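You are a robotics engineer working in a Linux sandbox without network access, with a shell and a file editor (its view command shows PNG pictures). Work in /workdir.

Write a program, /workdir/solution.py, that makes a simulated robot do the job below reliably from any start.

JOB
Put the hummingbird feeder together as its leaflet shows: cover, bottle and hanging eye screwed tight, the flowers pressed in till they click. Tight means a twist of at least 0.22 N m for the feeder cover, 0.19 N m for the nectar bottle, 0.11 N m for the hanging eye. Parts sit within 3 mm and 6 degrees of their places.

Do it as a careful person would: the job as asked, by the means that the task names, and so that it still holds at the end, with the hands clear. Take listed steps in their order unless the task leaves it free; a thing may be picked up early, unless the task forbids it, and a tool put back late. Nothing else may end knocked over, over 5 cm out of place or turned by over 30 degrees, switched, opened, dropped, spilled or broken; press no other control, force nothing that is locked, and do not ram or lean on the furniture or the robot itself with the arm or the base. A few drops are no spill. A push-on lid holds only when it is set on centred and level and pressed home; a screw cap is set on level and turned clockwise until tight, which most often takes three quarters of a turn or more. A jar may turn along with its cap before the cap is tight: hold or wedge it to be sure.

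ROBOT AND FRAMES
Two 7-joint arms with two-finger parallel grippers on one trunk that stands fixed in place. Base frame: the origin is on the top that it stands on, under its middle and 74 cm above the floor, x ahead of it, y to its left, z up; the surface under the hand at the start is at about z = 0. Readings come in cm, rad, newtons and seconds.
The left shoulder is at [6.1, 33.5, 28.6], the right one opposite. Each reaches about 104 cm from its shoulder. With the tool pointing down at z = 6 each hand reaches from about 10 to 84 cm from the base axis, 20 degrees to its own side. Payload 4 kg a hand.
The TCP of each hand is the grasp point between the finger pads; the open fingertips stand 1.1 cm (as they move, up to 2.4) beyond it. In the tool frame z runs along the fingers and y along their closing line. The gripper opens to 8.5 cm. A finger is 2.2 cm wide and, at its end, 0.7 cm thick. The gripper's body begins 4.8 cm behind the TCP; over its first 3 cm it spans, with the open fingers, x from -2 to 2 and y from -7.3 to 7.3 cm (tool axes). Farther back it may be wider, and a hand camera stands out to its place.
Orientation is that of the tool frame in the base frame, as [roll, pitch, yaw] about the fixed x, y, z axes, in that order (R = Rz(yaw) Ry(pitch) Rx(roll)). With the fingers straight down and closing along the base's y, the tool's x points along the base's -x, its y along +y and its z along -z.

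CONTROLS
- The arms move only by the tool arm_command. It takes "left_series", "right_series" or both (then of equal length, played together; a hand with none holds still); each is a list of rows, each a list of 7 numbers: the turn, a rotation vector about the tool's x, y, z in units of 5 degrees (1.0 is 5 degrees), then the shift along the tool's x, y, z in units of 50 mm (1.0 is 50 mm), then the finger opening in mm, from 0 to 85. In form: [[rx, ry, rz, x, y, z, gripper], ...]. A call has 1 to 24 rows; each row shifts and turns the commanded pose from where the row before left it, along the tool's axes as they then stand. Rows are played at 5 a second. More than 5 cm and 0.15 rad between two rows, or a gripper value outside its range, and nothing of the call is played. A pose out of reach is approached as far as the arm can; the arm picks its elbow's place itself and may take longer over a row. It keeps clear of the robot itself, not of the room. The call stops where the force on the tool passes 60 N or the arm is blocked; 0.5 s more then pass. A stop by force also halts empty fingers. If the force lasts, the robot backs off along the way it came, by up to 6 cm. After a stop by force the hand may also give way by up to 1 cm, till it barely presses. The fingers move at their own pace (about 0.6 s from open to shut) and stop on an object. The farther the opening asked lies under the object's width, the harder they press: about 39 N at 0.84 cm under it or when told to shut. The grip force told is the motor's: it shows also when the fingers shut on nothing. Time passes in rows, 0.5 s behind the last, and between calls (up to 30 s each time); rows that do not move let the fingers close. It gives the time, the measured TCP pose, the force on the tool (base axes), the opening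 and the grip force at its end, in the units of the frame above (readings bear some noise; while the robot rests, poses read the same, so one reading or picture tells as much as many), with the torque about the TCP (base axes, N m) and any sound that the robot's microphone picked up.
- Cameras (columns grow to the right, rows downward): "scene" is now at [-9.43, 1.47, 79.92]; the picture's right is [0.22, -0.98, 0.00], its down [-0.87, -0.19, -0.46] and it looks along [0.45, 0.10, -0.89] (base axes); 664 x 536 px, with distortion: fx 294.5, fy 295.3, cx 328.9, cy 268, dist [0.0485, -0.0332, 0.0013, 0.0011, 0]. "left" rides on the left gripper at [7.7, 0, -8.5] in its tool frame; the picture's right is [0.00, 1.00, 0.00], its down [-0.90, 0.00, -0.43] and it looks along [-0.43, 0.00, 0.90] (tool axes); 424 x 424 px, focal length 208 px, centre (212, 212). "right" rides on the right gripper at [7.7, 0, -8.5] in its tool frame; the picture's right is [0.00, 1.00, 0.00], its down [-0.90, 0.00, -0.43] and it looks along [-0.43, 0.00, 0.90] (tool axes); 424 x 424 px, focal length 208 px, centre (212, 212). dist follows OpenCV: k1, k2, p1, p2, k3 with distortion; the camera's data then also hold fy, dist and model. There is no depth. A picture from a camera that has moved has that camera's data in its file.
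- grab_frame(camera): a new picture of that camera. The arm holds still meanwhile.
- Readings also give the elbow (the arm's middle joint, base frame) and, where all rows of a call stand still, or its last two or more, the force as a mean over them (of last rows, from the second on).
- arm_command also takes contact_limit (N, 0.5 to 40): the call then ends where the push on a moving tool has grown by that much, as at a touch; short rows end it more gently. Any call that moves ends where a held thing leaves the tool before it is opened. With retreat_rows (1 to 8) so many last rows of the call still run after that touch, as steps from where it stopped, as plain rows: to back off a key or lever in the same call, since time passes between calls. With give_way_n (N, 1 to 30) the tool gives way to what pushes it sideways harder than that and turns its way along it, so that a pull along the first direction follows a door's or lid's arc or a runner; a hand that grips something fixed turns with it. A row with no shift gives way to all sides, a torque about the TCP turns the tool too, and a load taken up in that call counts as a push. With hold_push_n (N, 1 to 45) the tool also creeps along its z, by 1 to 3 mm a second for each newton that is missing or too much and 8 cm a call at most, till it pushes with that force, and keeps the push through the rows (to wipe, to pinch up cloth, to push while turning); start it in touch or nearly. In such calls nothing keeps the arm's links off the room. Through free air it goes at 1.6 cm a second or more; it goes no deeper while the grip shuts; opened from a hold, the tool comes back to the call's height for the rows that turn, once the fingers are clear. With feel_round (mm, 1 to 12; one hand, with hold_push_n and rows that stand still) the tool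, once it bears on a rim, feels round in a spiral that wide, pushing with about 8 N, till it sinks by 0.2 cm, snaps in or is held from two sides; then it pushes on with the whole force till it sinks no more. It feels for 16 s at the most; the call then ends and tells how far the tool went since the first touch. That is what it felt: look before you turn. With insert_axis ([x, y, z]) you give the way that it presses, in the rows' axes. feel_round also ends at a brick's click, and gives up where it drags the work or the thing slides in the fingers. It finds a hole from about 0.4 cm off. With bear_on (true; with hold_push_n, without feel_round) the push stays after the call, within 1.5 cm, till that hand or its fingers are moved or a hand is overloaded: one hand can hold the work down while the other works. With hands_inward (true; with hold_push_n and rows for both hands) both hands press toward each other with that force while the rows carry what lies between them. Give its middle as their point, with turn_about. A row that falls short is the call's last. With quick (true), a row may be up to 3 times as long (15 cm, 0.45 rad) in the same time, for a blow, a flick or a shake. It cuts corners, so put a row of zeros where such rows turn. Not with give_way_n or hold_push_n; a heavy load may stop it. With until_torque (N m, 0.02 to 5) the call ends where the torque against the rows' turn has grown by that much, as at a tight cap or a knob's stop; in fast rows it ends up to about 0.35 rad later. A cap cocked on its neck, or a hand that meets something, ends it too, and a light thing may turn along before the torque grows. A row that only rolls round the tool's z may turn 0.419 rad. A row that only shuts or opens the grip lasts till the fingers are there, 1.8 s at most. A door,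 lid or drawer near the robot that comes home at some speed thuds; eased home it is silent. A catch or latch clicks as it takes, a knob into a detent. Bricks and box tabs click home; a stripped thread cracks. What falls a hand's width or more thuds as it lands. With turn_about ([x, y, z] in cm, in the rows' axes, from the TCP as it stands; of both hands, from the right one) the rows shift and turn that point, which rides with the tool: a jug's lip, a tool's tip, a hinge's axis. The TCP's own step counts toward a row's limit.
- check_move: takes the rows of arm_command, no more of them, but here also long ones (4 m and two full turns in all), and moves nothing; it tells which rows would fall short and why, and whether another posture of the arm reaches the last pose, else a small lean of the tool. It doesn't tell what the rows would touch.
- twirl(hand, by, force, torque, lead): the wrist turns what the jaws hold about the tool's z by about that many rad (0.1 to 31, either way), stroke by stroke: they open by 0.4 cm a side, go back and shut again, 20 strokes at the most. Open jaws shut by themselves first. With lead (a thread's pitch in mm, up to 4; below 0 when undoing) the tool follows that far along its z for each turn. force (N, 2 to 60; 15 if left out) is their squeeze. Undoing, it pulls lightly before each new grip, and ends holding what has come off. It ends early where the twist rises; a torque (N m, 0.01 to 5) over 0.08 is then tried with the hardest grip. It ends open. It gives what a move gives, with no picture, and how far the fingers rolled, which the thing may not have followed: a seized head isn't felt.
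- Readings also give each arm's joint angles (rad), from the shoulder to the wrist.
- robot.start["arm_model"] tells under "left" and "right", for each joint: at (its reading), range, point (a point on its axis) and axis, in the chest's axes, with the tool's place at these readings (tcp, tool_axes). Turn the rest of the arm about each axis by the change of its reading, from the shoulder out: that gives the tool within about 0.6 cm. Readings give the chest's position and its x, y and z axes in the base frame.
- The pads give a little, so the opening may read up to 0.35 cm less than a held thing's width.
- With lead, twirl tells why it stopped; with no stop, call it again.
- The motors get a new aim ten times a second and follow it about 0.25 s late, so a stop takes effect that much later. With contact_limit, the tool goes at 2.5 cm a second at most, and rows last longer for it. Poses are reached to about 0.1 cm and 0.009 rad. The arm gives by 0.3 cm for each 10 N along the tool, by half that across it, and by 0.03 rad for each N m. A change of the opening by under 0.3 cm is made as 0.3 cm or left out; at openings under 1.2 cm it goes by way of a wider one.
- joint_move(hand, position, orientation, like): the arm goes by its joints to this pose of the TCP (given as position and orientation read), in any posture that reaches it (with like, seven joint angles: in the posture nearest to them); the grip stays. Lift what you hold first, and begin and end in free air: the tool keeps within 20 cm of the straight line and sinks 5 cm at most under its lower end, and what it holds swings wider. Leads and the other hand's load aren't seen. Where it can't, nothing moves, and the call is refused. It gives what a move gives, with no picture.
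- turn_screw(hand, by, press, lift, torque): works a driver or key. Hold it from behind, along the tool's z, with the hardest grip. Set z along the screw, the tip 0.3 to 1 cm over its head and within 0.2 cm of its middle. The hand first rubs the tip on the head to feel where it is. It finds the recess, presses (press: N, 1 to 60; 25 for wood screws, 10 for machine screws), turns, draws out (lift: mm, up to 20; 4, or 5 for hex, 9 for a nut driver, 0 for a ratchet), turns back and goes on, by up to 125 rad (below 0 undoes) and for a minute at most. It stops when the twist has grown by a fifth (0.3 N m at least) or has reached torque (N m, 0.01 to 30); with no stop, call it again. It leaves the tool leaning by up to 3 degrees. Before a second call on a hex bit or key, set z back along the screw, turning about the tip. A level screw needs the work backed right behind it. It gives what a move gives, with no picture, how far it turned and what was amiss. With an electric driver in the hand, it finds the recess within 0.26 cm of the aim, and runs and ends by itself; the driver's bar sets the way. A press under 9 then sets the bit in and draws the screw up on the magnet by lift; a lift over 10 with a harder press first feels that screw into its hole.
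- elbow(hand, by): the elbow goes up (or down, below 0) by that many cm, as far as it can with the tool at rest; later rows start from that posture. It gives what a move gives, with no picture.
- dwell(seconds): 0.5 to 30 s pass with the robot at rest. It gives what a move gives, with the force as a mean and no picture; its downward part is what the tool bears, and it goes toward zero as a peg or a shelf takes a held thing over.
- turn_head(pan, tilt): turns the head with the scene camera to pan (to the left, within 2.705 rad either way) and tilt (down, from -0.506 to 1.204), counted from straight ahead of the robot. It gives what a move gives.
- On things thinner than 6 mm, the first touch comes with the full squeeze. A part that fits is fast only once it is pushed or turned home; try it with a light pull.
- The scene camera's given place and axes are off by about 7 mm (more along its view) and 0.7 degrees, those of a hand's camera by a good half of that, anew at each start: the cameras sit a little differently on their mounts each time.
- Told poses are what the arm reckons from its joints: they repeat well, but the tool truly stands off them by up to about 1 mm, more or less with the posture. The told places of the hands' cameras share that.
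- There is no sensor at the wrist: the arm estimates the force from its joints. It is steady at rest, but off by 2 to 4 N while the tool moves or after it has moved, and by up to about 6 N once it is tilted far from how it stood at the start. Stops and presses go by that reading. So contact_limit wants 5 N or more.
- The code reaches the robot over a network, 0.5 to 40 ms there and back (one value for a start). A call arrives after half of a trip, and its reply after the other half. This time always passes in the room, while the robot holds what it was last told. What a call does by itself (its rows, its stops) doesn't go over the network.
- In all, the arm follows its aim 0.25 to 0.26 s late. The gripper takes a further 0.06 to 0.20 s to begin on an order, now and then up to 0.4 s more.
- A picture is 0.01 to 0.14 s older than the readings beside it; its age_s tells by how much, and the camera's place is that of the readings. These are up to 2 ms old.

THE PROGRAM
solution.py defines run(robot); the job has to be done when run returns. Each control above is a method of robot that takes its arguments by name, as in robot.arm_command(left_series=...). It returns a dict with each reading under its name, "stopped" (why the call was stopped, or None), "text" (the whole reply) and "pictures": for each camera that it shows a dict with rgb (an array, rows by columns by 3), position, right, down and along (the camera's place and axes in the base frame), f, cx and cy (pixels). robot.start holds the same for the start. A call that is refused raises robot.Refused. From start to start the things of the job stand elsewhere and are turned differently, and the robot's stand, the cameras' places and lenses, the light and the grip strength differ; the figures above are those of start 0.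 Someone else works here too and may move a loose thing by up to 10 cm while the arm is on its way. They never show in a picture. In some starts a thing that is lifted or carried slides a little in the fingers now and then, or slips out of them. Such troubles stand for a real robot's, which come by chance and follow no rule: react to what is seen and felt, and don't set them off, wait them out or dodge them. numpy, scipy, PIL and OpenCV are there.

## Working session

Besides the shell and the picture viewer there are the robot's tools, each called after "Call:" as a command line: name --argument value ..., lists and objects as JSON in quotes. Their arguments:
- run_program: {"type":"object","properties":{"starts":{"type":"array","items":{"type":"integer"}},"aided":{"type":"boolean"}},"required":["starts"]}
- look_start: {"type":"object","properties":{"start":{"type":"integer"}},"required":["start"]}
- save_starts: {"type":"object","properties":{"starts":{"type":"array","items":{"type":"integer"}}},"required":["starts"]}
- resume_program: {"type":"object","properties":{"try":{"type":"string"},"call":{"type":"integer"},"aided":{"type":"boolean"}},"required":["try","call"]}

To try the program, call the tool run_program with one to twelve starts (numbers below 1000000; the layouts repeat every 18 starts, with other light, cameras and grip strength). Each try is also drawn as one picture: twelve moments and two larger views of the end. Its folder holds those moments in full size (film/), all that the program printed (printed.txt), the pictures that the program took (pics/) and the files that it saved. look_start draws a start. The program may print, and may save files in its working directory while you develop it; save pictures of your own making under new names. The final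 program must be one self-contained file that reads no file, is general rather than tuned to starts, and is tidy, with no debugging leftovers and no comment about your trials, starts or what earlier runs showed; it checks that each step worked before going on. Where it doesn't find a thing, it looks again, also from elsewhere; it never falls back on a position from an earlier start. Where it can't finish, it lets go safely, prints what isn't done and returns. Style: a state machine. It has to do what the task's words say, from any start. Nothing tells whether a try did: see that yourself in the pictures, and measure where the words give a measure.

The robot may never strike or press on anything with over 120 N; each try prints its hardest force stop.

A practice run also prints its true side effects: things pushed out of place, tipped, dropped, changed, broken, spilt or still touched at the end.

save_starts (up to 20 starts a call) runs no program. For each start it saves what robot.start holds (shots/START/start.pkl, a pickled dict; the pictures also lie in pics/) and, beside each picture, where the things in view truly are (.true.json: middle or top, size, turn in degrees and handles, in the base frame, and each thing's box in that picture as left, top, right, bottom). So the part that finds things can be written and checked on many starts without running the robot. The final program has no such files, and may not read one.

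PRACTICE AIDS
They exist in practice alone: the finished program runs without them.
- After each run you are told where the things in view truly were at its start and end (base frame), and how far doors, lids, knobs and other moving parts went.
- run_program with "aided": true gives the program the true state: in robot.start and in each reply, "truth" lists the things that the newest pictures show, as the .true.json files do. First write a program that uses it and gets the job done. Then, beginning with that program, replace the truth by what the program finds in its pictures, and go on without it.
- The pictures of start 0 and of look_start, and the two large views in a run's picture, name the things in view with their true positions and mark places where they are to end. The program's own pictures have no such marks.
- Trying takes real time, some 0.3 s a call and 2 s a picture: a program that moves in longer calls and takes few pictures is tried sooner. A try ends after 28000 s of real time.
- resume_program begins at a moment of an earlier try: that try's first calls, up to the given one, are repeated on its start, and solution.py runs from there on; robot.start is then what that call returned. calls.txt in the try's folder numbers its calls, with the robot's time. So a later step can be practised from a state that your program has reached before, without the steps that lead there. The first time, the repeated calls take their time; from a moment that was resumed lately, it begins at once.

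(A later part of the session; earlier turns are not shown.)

```bash
cd /workdir && head -c 29500 src/f_hands.py
```

```text
# ---------------------------------------------------------------- taking, putting, pressing and screwing

CARRY_HEIGHT = 5.0
LOOK_OFFSETS = vec(-3.5, 0, -7), vec(0, 0, -7), vec(2, 0, -5.5), vec(0, 0, -4.5)
CLOSE_LOOK = vec(0, 0, -2.8)
TIGHT_TORQUE = 0.45
FIRST_STROKE = 1.4


@dataclass
class Plan:
    cost: float
    arm: Arm
    part: Part
    grasp: Grasp
    roll: float
    seats: list = ()

    @property
    def tool(self):
        return self.part.pose @ self.grasp.tool(self.roll)


@dataclass
class Hold:
    """A part in a hand, with its pose in the tool's frame."""
    arm: Arm
    part: Part
    grasp: Grasp
    pose: Pose
    view: View = None

    @property
    def thing(self):
        return self.part.kind.shape, self.arm.pose @ self.pose


def load_of(kind, held):
    return np.c_[held.place(kind.rims), np.zeros(len(kind.rims))]


def backed(pose, offset):
    return pose @ Pose(offset, np.eye(3))


def search_pattern(step, toward, count=30):
    """Offsets round a guess, nearest first, reaching farther along the line of sight than across it."""
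    grid = np.array([(i + j % 2 / 2, j * 0.87) for i in range(-6, 7) for j in range(-3, 4)]) * step
    grid = grid[np.argsort(np.hypot(grid[:, 0], 1.7 * grid[:, 1]))][:count]
    return np.outer(grid[:, 0], heading(toward)) + np.outer(grid[:, 1], heading(toward + np.pi / 2))


class Hands:
    """The two arms. One works at a time while the other is parked."""

    def __init__(self, robot, scene):
        self.link, self.scene = Link(robot), scene
        self.arms = [Arm(self.link, side, scene.blocks) for side in ('left', 'right')]
        self.arms[0].other, self.arms[1].other = self.arms[::-1]
        self.hold = None
        self.failures = []

    # ---- looking

    def view_from(self, arm, poses, costs=0):
        """A picture from the cheapest of the poses that the arm gets to."""
        arm.other.park()
        arm.opening = 8.5
        costs = costs + arm.rate(poses, self.scene.blocks(), 8.5)
        for k in [k for k in np.argsort(costs)[:4] if np.isfinite(costs[k])]:
            try:
                arm.travel(poses[k])
                return [arm.look()]
            except NoWay:
                continue
        return []

    def view_of(self, arm, point, distance, azimuth, tilts=(0, 0.3)):
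        """A picture of the point from about this side, with the tool at the first of the two tilts if it can be."""
        turned = np.abs(wrap(ALL_ROUND - azimuth))
        poses = [backed(Pose(point, tool_axes(side, tilt)), vec(-1, 0, -distance)) for tilt in tilts for side in ALL_ROUND]
        return self.view_from(arm, poses, 2 * np.r_[turned, turned + 1])

    def views_round(self, point, tilts=(0, 0.3)):
        """Pictures of the point from two sides, by the working hand as far as it gets there."""
        views = []
        for arm in sorted(self.arms, key=lambda arm: arm.is_parked):
            first = bearing(arm.pose.R[:, 0])
            for turn in (0, 2.2)[len(views):]:
                views += self.view_of(arm, point, 11, first + turn, tilts)
        return views

    def views_of_feeder(self, kind=None):
        """Pictures of the feeder, or of one of the parts on it."""
        scene = self.scene
        top = scene.on_feeder(kind).middle if kind else scene.feeder.pose.place(UP * max(scene.feeder.kind.length, 9))
        return self.views_round(top, (-0.45, -0.3) if BOTTLE in scene.mounted else (0, 0.3))

    # ---- planning

    @contextmanager
    def trying(self, arm, tool):
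        """Notes the tool's pose if what is done there fails, so that other poses are preferred from then on."""
        try:
            yield
        except Setback:
            self.failures.append((arm, tool))
            raise

    def distrust(self, arm, tools):
        return np.array([sum(other is arm and np.linalg.norm(tool.p - failed.p) < 2.5
                             and np.trace(tool.R @ failed.R.T) > 2.9 for other, failed in self.failures)
                         for tool in tools])

    def ways_down(self, arm, kind, grasp, held, seats, blocks, margin=0.1):
        """Costs, seats and azimuths at which the arm can put a part down and leave it, the cheapest first."""
        ways = [(seat, azimuth) for seat in seats for azimuth in seat.azimuths]
        if not ways:
            return []
        tools = [seat.tool(held, azimuth) for seat, azimuth in ways]
        costs = arm.rate(tools, blocks, grasp.release, margin=margin) + self.distrust(arm, tools)
        costs += [seat.toll(tool @ held) for (seat, _), tool in zip(ways, tools)]
        free = np.flatnonzero(np.isfinite(costs))
        if len(free):
            hovers = [tools[k].moved(UP * (ways[k][0].mouth.entry + 2.2)) for k in free]
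            costs[free] += arm.rate(hovers, blocks, grasp.width, load_of(kind, held), margin)
            retreats = [backed(tools[k], LOOK_OFFSETS[3]) for k in free]
            costs[free] += 0.3 * arm.rate(retreats, blocks, grasp.release, margin=margin)
        return [(costs[k], *ways[k]) for k in np.argsort(costs) if np.isfinite(costs[k])]

    def ways_to_grip(self, arm, part, grasp, blocks):
        """Plans to reach the part with this grasp, the cheapest first."""
        tools = [part.pose @ grasp.tool(roll) for roll in grasp.rolls]
        costs = arm.rate(tools, blocks, grasp.opening, margin=grasp.margin) + self.distrust(arm, tools)
        if np.isfinite(costs).any():
            for poses in ([backed(tool, LOOK_OFFSETS[3]) for tool in tools], [tool.moved(4 * UP) for tool in tools]):
                costs += 0.3 * arm.rate(poses, blocks, grasp.opening, margin=grasp.margin)
        costs += [4 * abs(tool.R[2, 1]) + 0.04 * np.linalg.norm(rotvec(tool.R @ arm.pose.R.T)) for tool in tools]
        costs += grasp.cost + 0.25 * arm.is_parked
        return [Plan(costs[k], arm, part, grasp, grasp.rolls[k]) for k in np.argsort(costs)[:3] if np.isfinite(costs[k])]

    def plans(self, part, seats, cramped=False):
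        """Plans to take the part to one of the seats, the cheapest first."""
        plans, blocks = [], self.scene.blocks(part)
        for grasp in sorted(part.kind.grasps, key=lambda grasp: grasp.cost):
            if not seats or (plans and grasp.cost > plans[0].cost):
                break
            grasp = grasp.cramped if cramped else grasp
            for arm in self.arms:
                grips = self.ways_to_grip(arm, part, grasp, blocks)
                downs = grips and self.ways_down(arm, part.kind, grasp, grasp.tool(0).inverse(), seats, blocks)
                plans += [replace(plan, cost=plan.cost + downs[0][0], seats=seats) for plan in grips if downs]
            plans.sort(key=lambda plan: plan.cost)
        return plans

    def beds(self, part, seats):
        """Seats in which the part lies on its side, with what it costs to take it from there to one of `seats`."""
        kind, beds, blocks = part.kind, self.scene.beds(part), self.scene.blocks(part)
        poses = [bed.pose(angle) for bed in beds for angle in ALL_ROUND]
        tolls = np.full(len(poses), 9.0)
        for arm, grasp in product(self.arms, kind.grasps) if beds else ():
            for cost, _, _ in self.ways_down(arm, kind, grasp, grasp.tool(0).inverse(), seats, blocks)[:1]:
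                for roll in [roll for roll in grasp.rolls if abs(np.cos(roll)) < 0.01]:
                    tools = [pose @ grasp.tool(roll) for pose in poses]
                    tolls = np.minimum(tolls, cost + grasp.cost + arm.rate(tools, blocks, grasp.opening))
        tolls = tolls.reshape(len(beds), len(ALL_ROUND))
        tolls = np.mean([np.roll(tolls, k, 1) for k in range(-2, 3)], 0)
        return [replace(bed, tolls=row - tolls.min()) for bed, row in zip(beds, tolls)]

    # ---- taking

    def approach(self, plans, then=()):
        """Brings a hand over the part by the first plan that has a free way; gives that plan and a picture."""
        for plan in plans[:6]:
            arm, tool = plan.arm, plan.tool
            arm.other.park()
            arm.opening = plan.grasp.opening
            lookouts = [backed(tool, offset) for offset in LOOK_OFFSETS]
            costs = arm.rate(lookouts, self.scene.blocks(), arm.opening, margin=plan.grasp.margin)
            costs += 0.4 * np.arange(len(lookouts))
            try:
                if np.isfinite(costs).any():
                    arm.travel(lookouts[costs.argmin()], [backed(tool, CLOSE_LOOK), tool, *map(tool.moved, then)])
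                    if arm.can_play([tool, *map(tool.moved, then)]):
                        return plan, arm.look()
            except NoWay:
                pass
            self.failures.append((arm, tool))
        raise Setback('no arm gets to the part')

    def close_on(self, plan, tool):
        """Lowers the open fingers round the part and shuts them."""
        arm = plan.arm
        arm.settle(backed(tool, CLOSE_LOOK), 0.08)
        if not arm.touch(tool, 8, 0.4):
            arm.settle(tool)
        elif np.linalg.norm(arm.pose.p - tool.p) > 0.35:
            self.failures += [(either, tool.turned(tool.axis * turn)) for either in self.arms for turn in (0, np.pi)]
            raise Setback(f'the fingers met something at the {plan.part.kind.name}')
        arm.set_opening(0)
        if abs(arm.gap - plan.grasp.width + 0.05) > 0.4:
            missed = f'the fingers shut to {arm.gap} cm at the {plan.part.kind.name}'
            arm.set_opening(plan.grasp.opening)
            raise Setback(missed)

    def take(self, plans, views=()):
        """Picks the part up. Gives the plan that was used, or None if the part turns out to lie otherwise."""
        plan, view = self.approach(plans, [4 * UP])
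        arm, part, views = plan.arm, plan.part, [*views, view]
        with self.trying(arm, plan.tool):
            for closer in (True, False):
                tool = plan.tool
                if self.scene.relocate(part, views) > 1.0:
                    return None
                plan.roll = plan.grasp.nearest_roll(part.pose, tool)
                if closer:
                    arm.go(backed(plan.tool, CLOSE_LOOK))
                    views.append(arm.look())
            blocks, margin = self.scene.blocks(part), plan.grasp.margin - 0.2
            if np.isinf(arm.rate([plan.tool], blocks, arm.opening - 0.4, margin=margin)):
                self.failures.append((arm, plan.tool))
                return None
            self.close_on(plan, plan.tool)
            self.scene.loose.remove(part)
            self.hold = Hold(arm, part, plan.grasp, plan.grasp.tool(plan.roll).inverse())
            arm.load = load_of(part.kind, self.hold.pose)
            arm.shift(UP * max(CARRY_HEIGHT - part.pose.place(part.kind.rims)[:, 2].min(), 3), 1.5)
        self.look_at_held()
        return plan

    def look_at_held(self):
        """Finds how the part sits between the fingers, where it may have slid or tipped round their closing line;
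        the more it would have moved, the more clearly that has to show. Gives the rest of the picture."""
        hold = self.hold
        view, kind, grasp = hold.arm.look(), hold.part.kind, hold.grasp
        pinch = Pose(hold.pose.inverse().place([-grasp.aside, 0, finger_tip(grasp.width) - grasp.depth]), np.eye(3))
        shape, prior = shifted(kind.shape, -pinch.p), view.tool @ hold.pose @ pinch
        across, others = view.tool.R[:, 1], self.scene.things(prior.p)
        axes = block_diag(*(np.c_[unit(np.cross(across, along)), across, along]
                            for along in (UP, UP if grasp.spin else prior.axis)))

        hangs_straight = hold.view is not None and grasp.tilt == grasp.outward == 0
        lay_aslant = hold.view is None and prior.lean > 0.2
        tipping = 0.25 / max(kind.length, 2 * kind.radius) if lay_aslant else 0.004 if hangs_straight else 0.015

        def fitted(spread, reaches=(22, 14, 8, 5, 3, 2)):
            pose, share = fit(shape, prior, spread, [view], others, axes=axes, reaches=reaches)
            return pose, share, len(view.contour([(shape, pose), *others])[0])

        best, best_share, best_seen = fitted([0.1, 0.03, 0.04, 0.005, tipping, 0.15], (7, 4, 3, 2))
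        for freedom in (tipping,) if hangs_straight or kind is FLOWER else (tipping, 0.2):
            pose, share, seen = fitted([0.15, 0.04, 0.4, 0.005, freedom, 0.15])
            if share > 0.6 and (share - 0.4) * seen > (best_share - 0.28) * best_seen + 8:
                best, best_share, best_seen = pose, share, seen
        hold.pose = view.tool.inverse() @ best @ pinch.inverse()
        hold.view, hold.arm.load = view, load_of(kind, hold.pose)
        return view.without(hold.thing)

    # ---- putting

    def carry(self, seats):
        """Takes the held part to just above one of the seats; gives the seat and the tool's pose there."""
        hold, scene = self.hold, self.scene
        arm, facing = hold.arm, bearing(np.cross(UP, hold.arm.pose.R[:, 1]))
        for _ in range(3):
            ways = self.ways_down(arm, hold.part.kind, hold.grasp, hold.pose, seats, scene.blocks(), -0.1)
            for _, seat, azimuth in sorted(ways, key=lambda way: way[0] + 0.1 * abs(wrap(way[2] - facing)))[:6]:
                tool = seat.tool(hold.pose, azimuth)
                hover = tool.moved(UP * (seat.mouth.entry + 2.2))
                try:
                    arm.travel(self.lookout(seat, hover), [hover, tool])
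                    if arm.can_play([hover, tool]):
                        break
                except NoWay:
                    pass
                self.failures.append((arm, tool))
            else:
                raise Setback(f'no way to put the {hold.part.kind.name} down')
            if seat.carrier.kind is None:
                return seat, tool
            views = [self.look_at_held()]
            if scene.relocate(seat.carrier, views) < 1.5:
                arm.go(seat.tool(hold.pose, azimuth).moved(UP * (seat.mouth.entry + 1.6)))
                if scene.relocate(seat.carrier, views + [self.look_at_held()]) < 0.6:
                    return seat, seat.tool(hold.pose, azimuth)
        raise Setback(f'the {seat.carrier.kind.name} keeps moving')

    def lookout(self, seat, hover):
        """The pose near `hover` from which the held part hides least of the seat's carrier."""
        hold = self.hold
        if seat.carrier.kind is None:
            return hover
        shifts = [1.5 * UP] + [heading(angle) * way + UP * (1.5 + way / 5) for way in (4, 8, 13) for angle in ALL_ROUND[::3]]
        poses = [hover.moved(shift) for shift in shifts]
        costs = hold.arm.rate(poses, self.scene.blocks(), hold.grasp.width, hold.arm.load)
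        for k in np.flatnonzero(np.isfinite(costs)):
            things = [seat.carrier.thing, (hold.part.kind.shape, poses[k] @ hold.pose)]
            _, _, colours = hold.view.carried_to(poses[k]).contour(things)
            costs[k] += 0.06 * np.linalg.norm(shifts[k]) - np.log(3 + np.bincount(colours, minlength=HIDDEN)).sum()
        return poses[costs.argmin()] if np.isfinite(costs).any() else hover

    def lower_into(self, seat, tool):
        """Lowers the held part until it rests in the seat; where it stops on the rim, feels for the way in."""
        arm, mouth, name = self.hold.arm, seat.mouth, self.hold.part.kind.name
        for offset in search_pattern(mouth.play, bearing(self.hold.view.pose.p - self.hold.thing[1].p)):
            arm.settle(tool.moved(offset + UP * (mouth.entry + 0.45)))
            if not arm.touch(tool.moved(offset - 1.55 * UP), step=0.2):
                raise Setback(f'the {name} found no support')
            height = arm.pose.p[2] - tool.p[2]
            if height < mouth.proud:
                return
            arm.shift(UP * max(mouth.entry + 0.45 - height, 0.3), 0.8)
        raise Setback(f'the {name} does not go into its seat')

    def release(self):
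        """Opens the fingers and draws the hand back; gives the part where it was left."""
        hold, self.hold = self.hold, None
        arm, left = hold.arm, Part(hold.part.kind, hold.thing[1])
        arm.load = NO_LOAD
        arm.set_opening(hold.grasp.release)
        arm.go(backed(arm.pose, LOOK_OFFSETS[3]), 1.5)
        return left

    def put_aside(self, seats):
        """Puts the held part down on the way; if that has to be done again, it will be done otherwise."""
        seat, tool = self.carry(seats)
        self.failures.append((self.hold.arm, tool))
        self.lower_into(seat, tool)
        self.scene.loose.append(self.release())

    def let_go(self):
        """Puts the held part down on a free place or, failing that, on what is right beneath it."""
        part, arm = self.hold.part, self.hold.arm
        stands = self.scene.stands(part)
        for seats in (stands, self.scene.beds(part) or stands):
            try:
                arm.shift(3 * UP)
                return self.put_aside(seats)
            except Setback:
                if not self.hold or arm.gap < 0.2:
                    return
        arm.touch(arm.pose.moved(-arm.pose.p[2] * UP), step=0.5)
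        self.release()

    def press_in(self, seat, tool):
        """Presses the held flower into its hole till it clicks."""
        arm, mouth, clicks = self.hold.arm, seat.mouth, self.link.clicks
        for offset in search_pattern(mouth.play, bearing(self.hold.view.pose.p - tool.p), 3):
            arm.settle(tool.moved(offset + UP * (mouth.entry + 0.5)))
            if not arm.touch(tool.moved(offset - 0.5 * UP), step=0.2):
                raise Setback('the flower did not meet the cover')
            if arm.pose.p[2] - tool.p[2] > mouth.proud:
                arm.push(15, feel_round=4)
            if arm.pose.p[2] - tool.p[2] < mouth.proud and self.press_till_click(arm, clicks, (16, 24, 34)):
                return
            arm.shift(UP * (tool.p[2] + mouth.entry + 0.5 - arm.pose.p[2]))
        raise Setback('the flower does not click into its hole')

    def press_till_click(self, arm, clicks, forces):
        """Pushes ever harder until more clicks than these have been heard; tells whether they have."""
        for force in forces:
            if self.link.clicks == clicks:
                arm.push(force)
        return self.link.clicks > clicks

    def press_home(self, flower):
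        """Presses a flower that stands in its hole with the shut fingertips."""
        fingertips = Grasp(FLOWER.length, 0, 0, 0, 0)
        plans = [plan for arm in self.arms for plan in self.ways_to_grip(arm, flower, fingertips, self.blocks_but(flower))]
        plan, _ = self.approach(sorted(plans, key=lambda plan: plan.cost))
        arm, clicks = plan.arm, self.link.clicks
        arm.settle(plan.tool.moved(1.8 * UP))
        arm.touch(plan.tool.moved(-0.4 * UP))
        home = self.press_till_click(arm, clicks, (16, 26, 36, 45)) or abs(arm.pose.p[2] - plan.tool.p[2]) < 0.2
        arm.shift(5 * UP)
        if not home:
            raise Setback('the flower does not click in')

    def blocks_but(self, part):
        """The obstacles without those that stand for a part on the feeder."""
        return [b for b in self.scene.blocks()
                if b[5] < part.pose.p[2] + 1.45 or flat_distance(vec(*b[:2]), part.pose.p) > 0.5]

    # ---- screwing

    def grip_mounted(self, kind, blocks):
        """Grips a part that has been set on the feeder from above, and holds it upright; gives the arm."""
        scene, grasp = self.scene, kind.grasps[0]
        plans = [plan for arm in self.arms for plan in self.ways_to_grip(arm, scene.on_feeder(kind), grasp, blocks)]
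        plan, view = self.approach(sorted(plans, key=lambda plan: plan.cost - 0.02 * min(
            flat_distance(plan.arm.chain.points[0], scene.feeder.middle), 40)))
        arm = plan.arm
        if scene.relocate(scene.feeder, [view]) > 1:
            raise Setback('the feeder has been moved')
        arm.go(Pose(backed(plan.tool, CLOSE_LOOK).p, arm.pose.R))
        views = [view, arm.look()]
        scene.relocate(scene.feeder, views)
        part = scene.find_mounted(kind, views)
        if not part:
            raise Setback(f'the {kind.name} is not on the feeder')
        tool = part.pose @ grasp.tool(grasp.nearest_roll(part.pose, arm.pose))
        with self.trying(arm, tool):
            self.close_on(plan, tool)
        arm.go(Pose(vec(*scene.feeder.pose.p[:2], tool.p[2]), tool_axes(bearing(tool.R[:, 0]))))
        return arm

    def regrip(self, arm, kind, blocks):
        """Opens the fingers, rolls the hand back and grips again; where there is no room for that, it comes anew.
        A round part is gripped twice, crosswise, to centre it. Gives the arm that holds the part then."""
        grasp = kind.grasps[0]
        place = vec(*arm.pose.p[:2], max(arm.pose.p[2], (self.scene.on_feeder(kind).pose @ grasp.tool(0)).p[2]))
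        arm.set_opening(grasp.opening)
        back = -arm.roll_room(-TURN - 0.3, blocks)
        back = back if grasp.is_round else np.pi * (back // np.pi)
        if back < 1:
            self.failures.append((arm, arm.pose))
            self.leave_mounted(arm, kind)
            return self.grip_mounted(kind, blocks)
        if grasp.is_round and back > 2.3:
            arm.roll_to(np.pi / 2 - back, place)
            arm.set_opening(0)
            arm.set_opening(grasp.opening)
            back = np.pi / 2
        arm.roll_to(-back, place)
        arm.set_opening(0)
        if abs(arm.gap - grasp.width) > 0.3:
            raise Setback(f'the fingers missed the {kind.name}')
        return arm

    def leave_mounted(self, arm, kind):
        grasp = kind.grasps[0]
        arm.set_opening(grasp.opening)
        arm.shift(UP * (kind.length - grasp.height + grasp.depth + 2))

    def screw(self, kind):
        """Turns the part clockwise, stroke by stroke, until the twist stops the hand twice running. The push holds
        the basin by friction, and limits the twist to what makes the basin slip."""
        scene, needed = self.scene, JOINTS[kind].turns
        blocks = self.blocks_but(scene.on_feeder(kind))
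        arm, most, stalls = self.grip_mounted(kind, blocks), max(scene.mounted[kind], needed) + 1.5, 0
        longest = FIRST_STROKE if kind.grasps[0].is_round else TURN
        while stalls < 2 or scene.mounted[kind] < 0.7 * needed:
            if stalls > 3 or scene.mounted[kind] > most:
                raise Setback(f'the {kind.name} ' + ('jams' if stalls else 'does not get tight'))
            for _ in range(5):
                stroke = arm.roll_room(max(longest, 0) + 0.3, blocks) - 0.3
                if stroke > 0.85:
                    break
                arm, longest = self.regrip(arm, kind, blocks), TURN
            else:
                raise Setback(f'no room to turn the {kind.name}')
            before = bearing(arm.pose.R[:, 0])
            push = np.interp(scene.mounted[kind] + stroke / TURN - needed, (-0.5, 0, 1), (8, 11, 17))
            reply = arm.play([arm.pose] * 2 + arm.roll_path(stroke), hold_push_n=push, until_torque=TIGHT_TORQUE)
            gained = (before - bearing(arm.pose.R[:, 0]) + 0.1) % TURN - 0.1 if reply['stopped'] else stroke
            stalls = (stalls + 1 if gained < 0.9 else 1) if reply['stopped'] else 0
            scene.mount(kind, scene.mounted[kind] + gained / TURN)
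            longest -= gained
            arm.ease_off()
        self.leave_mounted(arm, kind)
```

```bash
cd /workdir && tail -c +29501 src/f_hands.py; cat src/g_job.py
```

```text
# ---------------------------------------------------------------- the job

SWEEPS = (2, 0, 29), (9, 0.6, 23), (-6, -0.6, 23)


class State(Enum):
    SURVEY = 'look the table over'
    RING = 'put the perch ring over the basin'
    COVER = 'set the cover on'
    TIGHTEN_COVER = 'screw the cover tight'
    FLOWERS = 'press the flowers in'
    BOTTLE = 'set the bottle in'
    TIGHTEN_BOTTLE = 'screw the bottle tight'
    MOAT = 'put the ant moat over the stud'
    EYE = 'set the hanging eye on'
    TIGHTEN_EYE = 'screw the hanging eye tight'
    CHECK = 'check the feeder'
    RECOVER = 'recover'
    FINISH = 'clear the hands'


class Job:
    """The state machine. Each handler does its step and gives the next state, or raises a Setback."""
    MOST_SETBACKS = 7

    def __init__(self, robot):
        self.scene = Scene()
        self.hands = Hands(robot, self.scene)
        self.setbacks = Counter()
        self.sweeps = cycle(SWEEPS)
        self.handlers = {
            State.SURVEY: self.survey,
            State.RING: self.put_ring,
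            State.COVER: lambda: self.put_on(COVER),
            State.TIGHTEN_COVER: lambda: self.tighten(COVER),
            State.FLOWERS: self.put_flower,
            State.BOTTLE: lambda: self.put_on(BOTTLE),
            State.TIGHTEN_BOTTLE: lambda: self.tighten(BOTTLE),
            State.MOAT: lambda: self.put_on(MOAT),
            State.EYE: lambda: self.put_on(EYE),
            State.TIGHTEN_EYE: lambda: self.tighten(EYE),
            State.CHECK: self.check,
            State.RECOVER: self.recover}

    def steps_left(self):
        """The leaflet's steps that are not done yet, in their order."""
        mounted, tight = self.scene.mounted, self.scene.tight
        steps = [(State.RING, RING in mounted), (State.COVER, COVER in mounted), (State.TIGHTEN_COVER, COVER in tight),
                 (State.FLOWERS, sum(self.scene.flowers.values()) == 5), (State.BOTTLE, BOTTLE in mounted),
                 (State.TIGHTEN_BOTTLE, BOTTLE in tight), (State.MOAT, MOAT in mounted), (State.EYE, EYE in mounted),
                 (State.TIGHTEN_EYE, EYE in tight)]
        return [state for state, done in steps if not done]

    def next_step(self):
        return (self.steps_left() + [State.CHECK])[0]

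    def run(self):
        state = State.SURVEY
        while state is not State.FINISH:
            print(f'step: {state.value}')
            try:
                state = self.handlers[state]()
            except Setback as setback:
                print(f'setback: {setback}')
                stage = state, sum(self.scene.flowers.values())
                self.setbacks[stage] += 1
                state = State.RECOVER if self.setbacks[stage] < self.MOST_SETBACKS else State.FINISH
        self.finish()

    # ---- looking the table over

    def survey(self):
        """Looks the table over, from more and more places while a part is missing."""
        scene, views = self.scene, self.sweep()
        if scene.feeder is None:
            self.find_basin(views)
            for arm in sorted(self.hands.arms, key=lambda arm: arm.is_parked):
                views += self.calibrate(arm, [view for view in views if view.camera is arm.camera])
            scene.table = Table(views)
        else:
            scene.find_feeder(views)
            close = self.hands.views_of_feeder()
            scene.read_feeder(close)
            views += close
        scene.loose = []
        for _ in SWEEPS[1:]:
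            if scene.take_stock(views):
                return self.next_step()
            views = self.sweep()
        scene.take_stock(views)
        return self.next_step()

    def sweep(self):
        """Pictures of the whole table from both hands, each time from other places."""
        aside, swivel, height = next(self.sweeps)
        views = []
        for arm in sorted(self.hands.arms, key=lambda arm: (arm.is_parked, arm.side == 'left')):
            first, second = (42, 16) if arm.side == 'left' else (-2, -26)
            for x, y, tilt in ((39, first, 0), (31, first, 0.4), (31, second, 0.4), (39, second, 0)):
                poses = [Pose(vec(x, y + aside, height + 4 * k), tool_axes(np.pi + swivel, tilt)) for k in range(4)]
                views += self.hands.view_from(arm, poses, np.arange(4))
        return views

    def find_basin(self, views):
        """Of the two wide red discs, the basin is the one that shows no holes."""
        table, discs = Table(views), []
        for found in search(replace(BASIN, least_score=0.28), views, table, [], table.area, 3):
            covers = search(COVER, clearest(views, found, 1), table, [], around(found.middle, 9), 1)
            discs.append((found.score - max([cover.score for cover in covers], default=0), found))
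        if not discs:
            raise Setback('the basin is not in sight')
        self.scene.table, self.scene.feeder = table, max(discs, key=lambda disc: disc[0])[1]
        self.scene.feeder.kind, self.scene.feeder.score = self.scene.feeder_kind(), 0
        self.scene.loose = [Part(Kind('unknown', BASIN_SHAPE, RED, [(17, 3)], []), self.scene.table.holder.pose)]

    def calibrate(self, arm, views):
        """Finds how the hand's camera sits on its mount, from pictures of the basin taken from three sides."""
        basin, close = self.scene.feeder, []
        for azimuth, distance in ((np.pi + 1.5, 11), (np.pi, 15), (np.pi - 1.5, 11)):
            close += self.hands.view_of(arm, basin.middle, distance, azimuth)
        flat = Pose(vec(*basin.pose.p[:2], BOARD_TOP), np.eye(3))
        pose, share = fit(BASIN_SHAPE, flat, [3, 3, 0.01, 0.002, 0.002, 0.002], views + close,
                          reaches=(20, 14, 8, 5, 3, 2, 2), mount_spread=[0.5] * 3 + [0.01] * 3)
        if len(close) < 2 or share < 0.6:
            self.scene.feeder, arm.camera.mount = None, Camera().mount
            raise Setback(f'the pictures of the {arm.side} camera do not agree')
        basin.pose, arm.camera.calibrated = pose, True
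        return close

    # ---- the leaflet's steps

    def pick_up(self, parts, seats=()):
        """Takes one of the parts, in a grip that suits one of the seats or else a place where it can stand or lie.
        Gives the plan, or None if it has only been found that the part lies otherwise than was thought."""
        scene, hands = self.scene, self.hands

        def beds(part):
            return hands.beds(part, [*seats, *scene.stands(part)])

        def goals(part):
            return seats if scene.shows_well(part) else ()

        for cramped in (False, True):
            views = hands.views_round(parts[0].middle) if cramped else []
            scene.relocate(parts[0], views)
            for places, part in product((goals, scene.stands, beds), parts):
                plans = hands.plans(part, places(part), cramped)
                if plans:
                    return hands.take(plans, views)
        raise Setback(f'no arm gets to the {parts[0].kind.name}')

    def fetch(self, kind, seats):
        """Takes a part of this kind in a grip that suits one of the seats; where it lies so that no grip does,
        it is first stood up or laid down elsewhere."""
        for _ in range(7):
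            parts = sorted((part for part in self.scene.loose if part.kind is kind), key=lambda part: part.middle[0])
            if not parts:
                raise Setback(f'no {kind.name} is in sight')
            plan = self.pick_up(parts, seats)
            if plan and plan.seats is seats:
                return
            if plan:
                self.hands.put_aside(plan.seats)
        raise Setback(f'the {kind.name} does not come into a useful grip')

    def put_ring(self):
        """Clears what lies where the ring is to go, then puts the ring over the basin."""
        for _ in range(7):
            parts = self.scene.in_way_of_ring()
            if not parts:
                return self.put_on(RING)
            plan = self.pick_up(parts)
            if plan:
                self.hands.put_aside(plan.seats)
        raise Setback('the place for the perch ring does not get clear')

    def put_on(self, kind):
        scene, hands = self.scene, self.hands
        seats = [scene.seat(kind)]
        self.fetch(kind, seats)
        hands.lower_into(*hands.carry(seats))
        scene.mount(kind)
        hands.release()
        if not JOINTS[kind].turns:
            self.verify(kind)
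        return self.next_step()

    def verify(self, kind):
        """Makes sure that the part sits as low on the feeder as it should."""
        scene, joint, views = self.scene, JOINTS[kind], self.hands.views_of_feeder(kind)
        scene.relocate(scene.feeder, views)
        part = scene.find_mounted(kind, views)
        if not part or part.pose.p[2] - scene.feeder.pose.p[2] > joint.home + 0.3:
            raise Setback(f'the {kind.name} does not sit in its place')

    def tighten(self, kind):
        self.hands.screw(kind)
        self.verify(kind)
        self.scene.tight.add(kind)
        return self.next_step()

    def put_flower(self):
        """Puts one more flower in, after pressing home any that has dropped into its hole."""
        scene, hands = self.scene, self.hands
        for hole, pressed in scene.flowers.items():
            if not pressed:
                hands.press_home(scene.on_feeder(FLOWER, hole))
                scene.plant(hole, True)
                return self.next_step()
        seats = [scene.seat(FLOWER, hole) for hole in range(5) if hole not in scene.flowers]
        self.fetch(FLOWER, seats)
        seat, tool = hands.carry(seats)
        hands.press_in(seat, tool)
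        scene.plant(seat.hole, True)
        hands.release()
        return self.next_step()

    def check(self):
        self.scene.read_feeder(self.hands.views_of_feeder())
        if self.steps_left():
            raise Setback('the feeder is not complete')
        return State.FINISH

    # ---- when something went wrong, and at the end

    def recover(self):
        self.free_hands()
        return State.SURVEY

    def free_hands(self):
        """Puts down what is still held, opens the fingers and lifts the working hand clear."""
        hands = self.hands
        if hands.hold and hands.hold.arm.gap > 0.2:
            hands.let_go()
        hands.hold = None
        for arm in hands.arms:
            arm.load = NO_LOAD
            if not arm.is_parked:
                arm.set_opening(min(arm.gap + 1.2, 8.5))
                arm.play(line(arm.pose, backed(arm.pose, LOOK_OFFSETS[3]), 1.5))

    def finish(self):
        try:
            self.free_hands()
            for arm in self.hands.arms:
                arm.park()
        except Setback as setback:
            print(f'setback: {setback}')
        left = ', '.join(state.value for state in self.steps_left())
        print(f'not done: {left}' if left else 'the feeder is put together')


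def run(robot):
    Job(robot).run()
```

```bash
cd /workdir && cat lg.sh tr.sh && cat dev.py | head -120 && ls runs | tail -20
```

```text
#!/bin/bash
# lg.sh RUN START from to [width]
awk -v a=${3:-0} -v b=${4:-99999} '{n=substr($1,2)+0; if((n>=a&&n<=b)||$1!~/^\[/)print}' runs/$1_start$2/log.txt | grep -v "every row is in reach" | tr -s ' ' | cut -c1-${5:-150}
#!/bin/bash
# tr.sh RUN START a b [width]
awk -v a=$3 -v b=$4 '$1>=a&&$1<=b' runs/$1_start$2/trace.txt | tr -s ' ' | cut -c1-${5:-200}


# ======== dev hooks
import pickle, time, traceback, builtins, functools
np.set_printoptions(precision=2,suppress=True,linewidth=200)
G=dict(n=0,calls=0,truth=None,job=None)
def log(*a):
    j=G['job']; s=' '.join([f"[{G['calls']} {j.hands.arms[0].link.last['t']:.0f}s]" if j else '']+[('%.2f'%x if isinstance(x,float) else str(x)) for x in a])
    open('log.txt','a').write(s+'\n')
    if any(w in s for w in ('setback','not done','put together','Traceback')): builtins.print(s[:400])
print=log
def hook(cls,name):
    def deco(f):
        raw=cls.__dict__[name] if cls else None
        orig=getattr(cls,name) if cls else globals()[name]
        w=lambda *a,**k:f(orig,*a,**k)
        if cls: setattr(cls,name,staticmethod(w) if isinstance(raw,staticmethod) else w)
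        else: globals()[name]=w
    return deco
def true(kind,near):
    ts=[t for t in G['truth'] or [] if kind.name.split()[-1] in t['name'].split()[-1] or (kind.name=='feeder' and 'basin' in t['name'])]
    return min(ts,key=lambda t:np.linalg.norm(vec(*t['centre'])-near)) if ts else None
def err(kind,pose):
    if kind is None: return ''
    mid=pose.place(UP*(1.7 if kind.name=='feeder' else kind.length/2)); t=true(kind,mid)
    return f"{kind.name.split()[-1]} {mid} lean {np.degrees(pose.lean):.0f}"+(f" ERR {mid-t['centre']} t{t['tilt']}" if t else '')
@hook(Link,'call')
def _(o,self,control,**k):
    r=o(self,control,**k); G['calls']+=1
    if r.get('truth'): G['truth']=r['truth']
    G['reply']=r
    if 'left_position' in r:
        h=k.get('hand') or ('left' if 'left_series' in k else 'right'); rows=np.array(k.get(h+'_series',[[0]*7]))
        open('trace.txt','a').write(f"{G['calls']} {r['t']:.1f} {control[:5]} {h[0]} n{len(rows)} sum {rows[:,:6].sum(0)*5} g{rows[-1,6]:.0f} {({a:b for a,b in k.items() if 'series' not in a and control=='arm_command'})} p{vec(*r[h+'_position'])} o{vec(*r[h+'_orientation'])} F{vec(*r[h+'_ft_force'])} T{vec(*r[h+'_wrist_torque'])} gap {r[h+'_finger_gap']} {r['stopped'] or ''}\n")
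    for x in r['text'].split('\n'):
        if 'heard' in x or 'reach' in x or 'limit of' in x: log('   !',x[:160])
    if r['stopped'] and 'contact_limit' not in k and 'until_torque' not in k: log('   ! stopped',r['stopped'][:200])
    return r
@hook(Arm,'look')
def _(o,self):
    v=o(self); p=G['reply']['pictures'][self.side]; v.n=G['calls']
    ok,png=cv2.imencode('.png',p['rgb'])
    pickle.dump(dict({k:x for k,x in p.items() if k!='rgb'},png=png,truth=G['truth'],tool=(v.tool.p,v.tool.R),gap=self.gap,side=self.side,mount=(self.camera.mount.p,self.camera.mount.R),cast=self.camera.cast),open('v%04d.pkl'%G['calls'],'wb'))
    return v
@hook(Arm,'travel')
def _(o,self,goal,then=(),*a):
    t0=time.process_time()
    try: return o(self,goal,then,*a)
    except NoWay as e:
        log('   noway',self.side,self.pose.p,'->',goal.p,e,'cpu',time.process_time()-t0)
        pickle.dump(dict(side=self.side,last={k:x for k,x in self.link.last.items() if k!='pictures'},goal=(goal.p,goal.R),then=[(x.p,x.R) for x in then],blocks=self.obstacles(),load=self.load,opening=self.opening),open('noway%04d.pkl'%G['calls'],'wb')); raise
@hook(Scene,'relocate')
def _(o,self,part,views):
    m=o(self,part,views); log('  seen',err(part.kind,part.pose),'moved',m,'score',float(part.score)); return m
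@hook(None,'measure')
def _(o,*a,**k):
    p=o(*a,**k); G['score']=float(p.score); return p
@hook(Scene,'take_stock')
def _(o,self,views):
    r=o(self,views); T=[t for v in views for t in pickle.load(open('v%04d.pkl'%v.n,'rb'))['truth'] or []]; G['truth']=T
    for p in self.loose: log('  stock',err(p.kind,p.pose),float(p.score))
    return r
@hook(Hands,'approach')
def _(o,self,plans,then=()):
    p,v=o(self,plans,then); log('  plan',p.arm.side,p.part.kind.name,'tilt',float(p.grasp.tilt),'h',p.grasp.height,'cost',float(p.cost),'tool z',p.tool.axis,'to',*{(s.carrier.kind.name if s.carrier.kind else 'spot') for s in p.seats}); return p,v
@hook(Hands,'close_on')
def _(o,self,plan,tool):
    o(self,plan,tool); log('  gap',plan.arm.gap)
@hook(Hands,'look_at_held')
def _(o,self,*a):
    b=self.hold.pose; v=o(self,*a); h=self.hold; t=true(h.part.kind,(v.tool@h.pose).place(UP*h.part.kind.length/2)); log('  held',err(h.part.kind,v.tool@h.pose),'ch',h.pose.p-b.p,'%.1fd'%np.degrees(np.linalg.norm(h.pose.axis-b.axis)),'TRUE' if t else '',v.tool.inverse().place(t['centre']) if t else ''); return v
@hook(Hands,'lower_into')
def _(o,self,seat,tool):
    G['touch']=[]; arm=self.hold.arm
    try: o(self,seat,tool)
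    finally: log('  lowered',[round(float(z-tool.p[2]),2) for z in G['touch']],'at',arm.pose.p-tool.p,'tool z',tool.axis)
@hook(Hands,'press_in')
def _(o,self,seat,tool):
    G['touch']=[]; arm=self.hold.arm
    try: return o(self,seat,tool)
    finally: log('  pressed',[round(float(z-tool.p[2]),2) for z in G['touch']],'at',arm.pose.p-tool.p,'tool z',tool.axis)
@hook(Arm,'touch')
def _(o,self,*a,**k):
    r=o(self,*a,**k); G.setdefault('touch',[]).append(self.pose.p[2]); return r
@hook(Arm,'play')
def _(o,self,path,**k):
    b=self.pose; r=o(self,path,**k)
    if 'hold_push_n' in k: log('   push',k['hold_push_n'],'feel' if 'feel_round' in k else '','rows',len(path),'d',self.pose.p-b.p,'F',self.reading('ft_force'),'Tz',float(self.reading('wrist_torque')[2]),(r['stopped'] or '')[:30])
    return r
@hook(Hands,'screw')
def _(o,self,kind):
    o(self,kind); log('  turned',float(self.scene.mounted[kind]))
@hook(Scene,'find_mounted')
def _(o,self,kind,views):
    p=o(self,kind,views); log('  on feeder',err(kind,G['fit'][0]),'share',G['fit'][1]); return p
@hook(None,'fit')
def _(o,*a,**k):
    G['fit']=r=o(*a,**k); return r
@hook(Scene,'read_feeder')
def _(o,self,views):
    o(self,views); log('  read',[k.name for k in self.mounted],self.flowers)
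@hook(Arm,'can_play')
def _(o,self,path):
    r=o(self,path)
    if not r: log('   cannot play',self.side,path[-1].p,path[-1].axis)
    return r
KINDS={k.name:k for k in (RING,COVER,FLOWER,BOTTLE,MOAT,EYE)}
@hook(Job,'next_step')
def _(o,self):
    s=self.scene; P=lambda p:(p.p,p.R)
    pickle.dump(dict(calls=G['calls'],board=P(s.table.board),table={k:v for k,v in s.table.__dict__.items() if k in('surroundings','blocks','area')},leaflet=P(s.table.leaflet),feeder=P(s.feeder.pose),mounted={k.name:h for k,h in s.mounted.items()},flowers=s.flowers,tight=[k.name for k in s.tight],
        loose=[(p.kind.name,P(p.pose),p.score) for p in s.loose],arms=[(P(a.camera.mount),a.camera.cast,a.opening) for a in self.hands.arms]),open('state%04d.pkl'%G['calls'],'wb'))
    return o(self)
def restore(job,d):
    s=job.scene; t=s.table=Table.__new__(Table); t.__dict__.update(d['table']); t.board=Pose(*d['board']); t.leaflet=Pose(*d['leaflet']); t.deck=None
    t.holder=Part(HOLDER,t.board.moved(vec(11.5,-30,0))); t.sleeves=[Part(SLEEVE,t.board.moved(vec(-7.05,12.5+5*k,0))) for k in range(5)]
    s.mounted={KINDS[k]:h for k,h in d['mounted'].items()}; s.flowers=d['flowers']; s.tight={KINDS[k] for k in d['tight']}; s.feeder=Part(BASIN,Pose(*d['feeder'])); s.feeder.kind=s.feeder_kind()
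    s.loose=[Part(KINDS[n],Pose(*p),sc) for n,p,sc in d['loose']]
    for a,(m,c,op) in zip(job.hands.arms,d['arms']): a.camera.mount=Pose(*m); a.camera.cast=c; a.camera.calibrated=True; a.opening=op
    G['calls']=d['calls']
031_start52
031_start53
031_start59
031_start65
032_start46
033_start46
034_start46
035_start65
036_start72
036_start73
036_start74
036_start75
036_start76
036_start78
036_start79
036_start81
036_start84
036_start85
036_start86
036_start87
```

```bash
cd /workdir && ./lg.sh 036 72 500 640 200 | head -90
```

```text
[501 785s] seen feeder [31.42 23.44 2.6 ] lean 0 ERR [0.02 0.04 0. ] t0 moved 0.01 score 0.68
[501 785s] on feeder eye [31.42 23.45 23.02] lean 0 ERR [ 0.02 0.05 -0.18] t0 share 0.63
[510 797s] gap 0.64
[512 800s] push 8.00 rows 5 d [ 0.05 0.04 -0.03] F [-2. -1.2 6.9] Tz 0.12 
[519 805s] plan right hanging eye tilt 0.00 h 3.30 cost 0.12 tool z [ 0. 0. -1.] to
[519 805s] seen feeder [31.42 23.42 2.6 ] lean 0 ERR [0.02 0.02 0. ] t0 moved 0.04 score 0.68
[521 807s] seen feeder [31.44 23.4 2.6 ] lean 0 ERR [ 0.04 0. -0. ] t0 moved 0.04 score 0.70
[521 807s] on feeder eye [31.44 23.45 23.07] lean 1 ERR [ 0.04 0.05 -0.13] t0 share 0.76
[530 817s] gap 0.64
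[537 822s] plan right hanging eye tilt 0.00 h 3.30 cost 0.12 tool z [-0. 0. -1.] to
[537 822s] seen feeder [31.42 23.42 2.6 ] lean 0 ERR [0.02 0.02 0. ] t0 moved 0.06 score 0.68
[539 823s] seen feeder [31.44 23.41 2.6 ] lean 0 ERR [ 0.04 0.01 -0. ] t0 moved 0.03 score 0.70
[539 823s] on feeder eye [31.43 23.47 23.04] lean 1 ERR [ 0.03 0.07 -0.16] t0 share 0.77
[544 829s] gap 0.64
[551 834s] plan right hanging eye tilt 0.00 h 3.30 cost 0.12 tool z [ 0. -0. -1.] to
[551 834s] seen feeder [31.37 23.43 2.6 ] lean 0 ERR [-0.03 0.03 0. ] t0 moved 0.07 score 0.68
[553 835s] seen feeder [31.41 23.45 2.6 ] lean 0 ERR [ 0.01 0.05 -0. ] t0 moved 0.05 score 0.70
[553 835s] on feeder eye [31.4 23.48 23.11] lean 1 ERR [ 0. 0.08 -0.09] t0 share 0.78
[557 841s] gap 0.64
[564 846s] plan right hanging eye tilt 0.00 h 3.30 cost 0.12 tool z [-0. 0. -1.] to
[564 846s] seen feeder [31.45 23.41 2.6 ] lean 0 ERR [0.05 0.01 0. ] t0 moved 0.05 score 0.68
[566 847s] seen feeder [31.43 23.46 2.6 ] lean 0 ERR [ 0.03 0.06 -0. ] t0 moved 0.08 score 0.68
[566 847s] on feeder eye [31.44 23.49 23.14] lean 0 ERR [ 0.04 0.09 -0.06] t0 share 0.63
[575 857s] gap 0.64
[582 863s] plan right hanging eye tilt 0.00 h 3.30 cost 0.13 tool z [-0. -0. -1.] to
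[582 863s] seen feeder [31.41 23.37 2.6 ] lean 0 ERR [ 0.01 -0.03 0. ] t0 moved 0.11 score 0.68
[584 865s] seen feeder [31.44 23.42 2.59] lean 0 ERR [ 0.04 0.02 -0.01] t0 moved 0.06 score 0.69
[584 865s] on feeder eye [31.46 23.49 23.07] lean 1 ERR [ 0.06 0.09 -0.13] t0 share 0.72
[593 874s] gap 0.64
[594 876s] setback: no room to turn the hanging eye
[594 876s] step: recover
[596 879s] step: look the table over
[619 937s] seen feeder [31.31 23.47 2.62] lean 0 ERR [-0.09 0.07 0.02] t0 moved 0.06 score 0.71
[619 937s] on feeder eye [31.33 23.37 23.2 ] lean 0 ERR [-0.07 -0.03 -0. ] t0 share 0.71
[619 937s] read ['perch ring', 'feeder cover', 'nectar bottle', 'ant moat', 'hanging eye'] {2: True, 1: True, 4: True, 0: True, 3: True}
[619 937s] step: screw the hanging eye tight
[622 940s] plan left hanging eye tilt 0.00 h 3.30 cost 0.05 tool z [-0. 0. -1.] to
[622 940s] seen feeder [31.3 23.48 2.61] lean 0 ERR [-0.1 0.08 0.01] t0 moved 0.05 score 0.66
[624 941s] seen feeder [31.32 23.46 2.61] lean 0 ERR [-0.08 0.06 0.01] t0 moved 0.05 score 0.68
[624 941s] on feeder eye [31.32 23.4 23.16] lean 1 ERR [-0.08 0. -0.04] t0 share 0.74
[633 951s] gap 0.64
[635 958s] push 8.00 rows 14 d [ 0.03 0. -0.05] F [-1.3 -1.2 10.3] Tz 0.10 
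```

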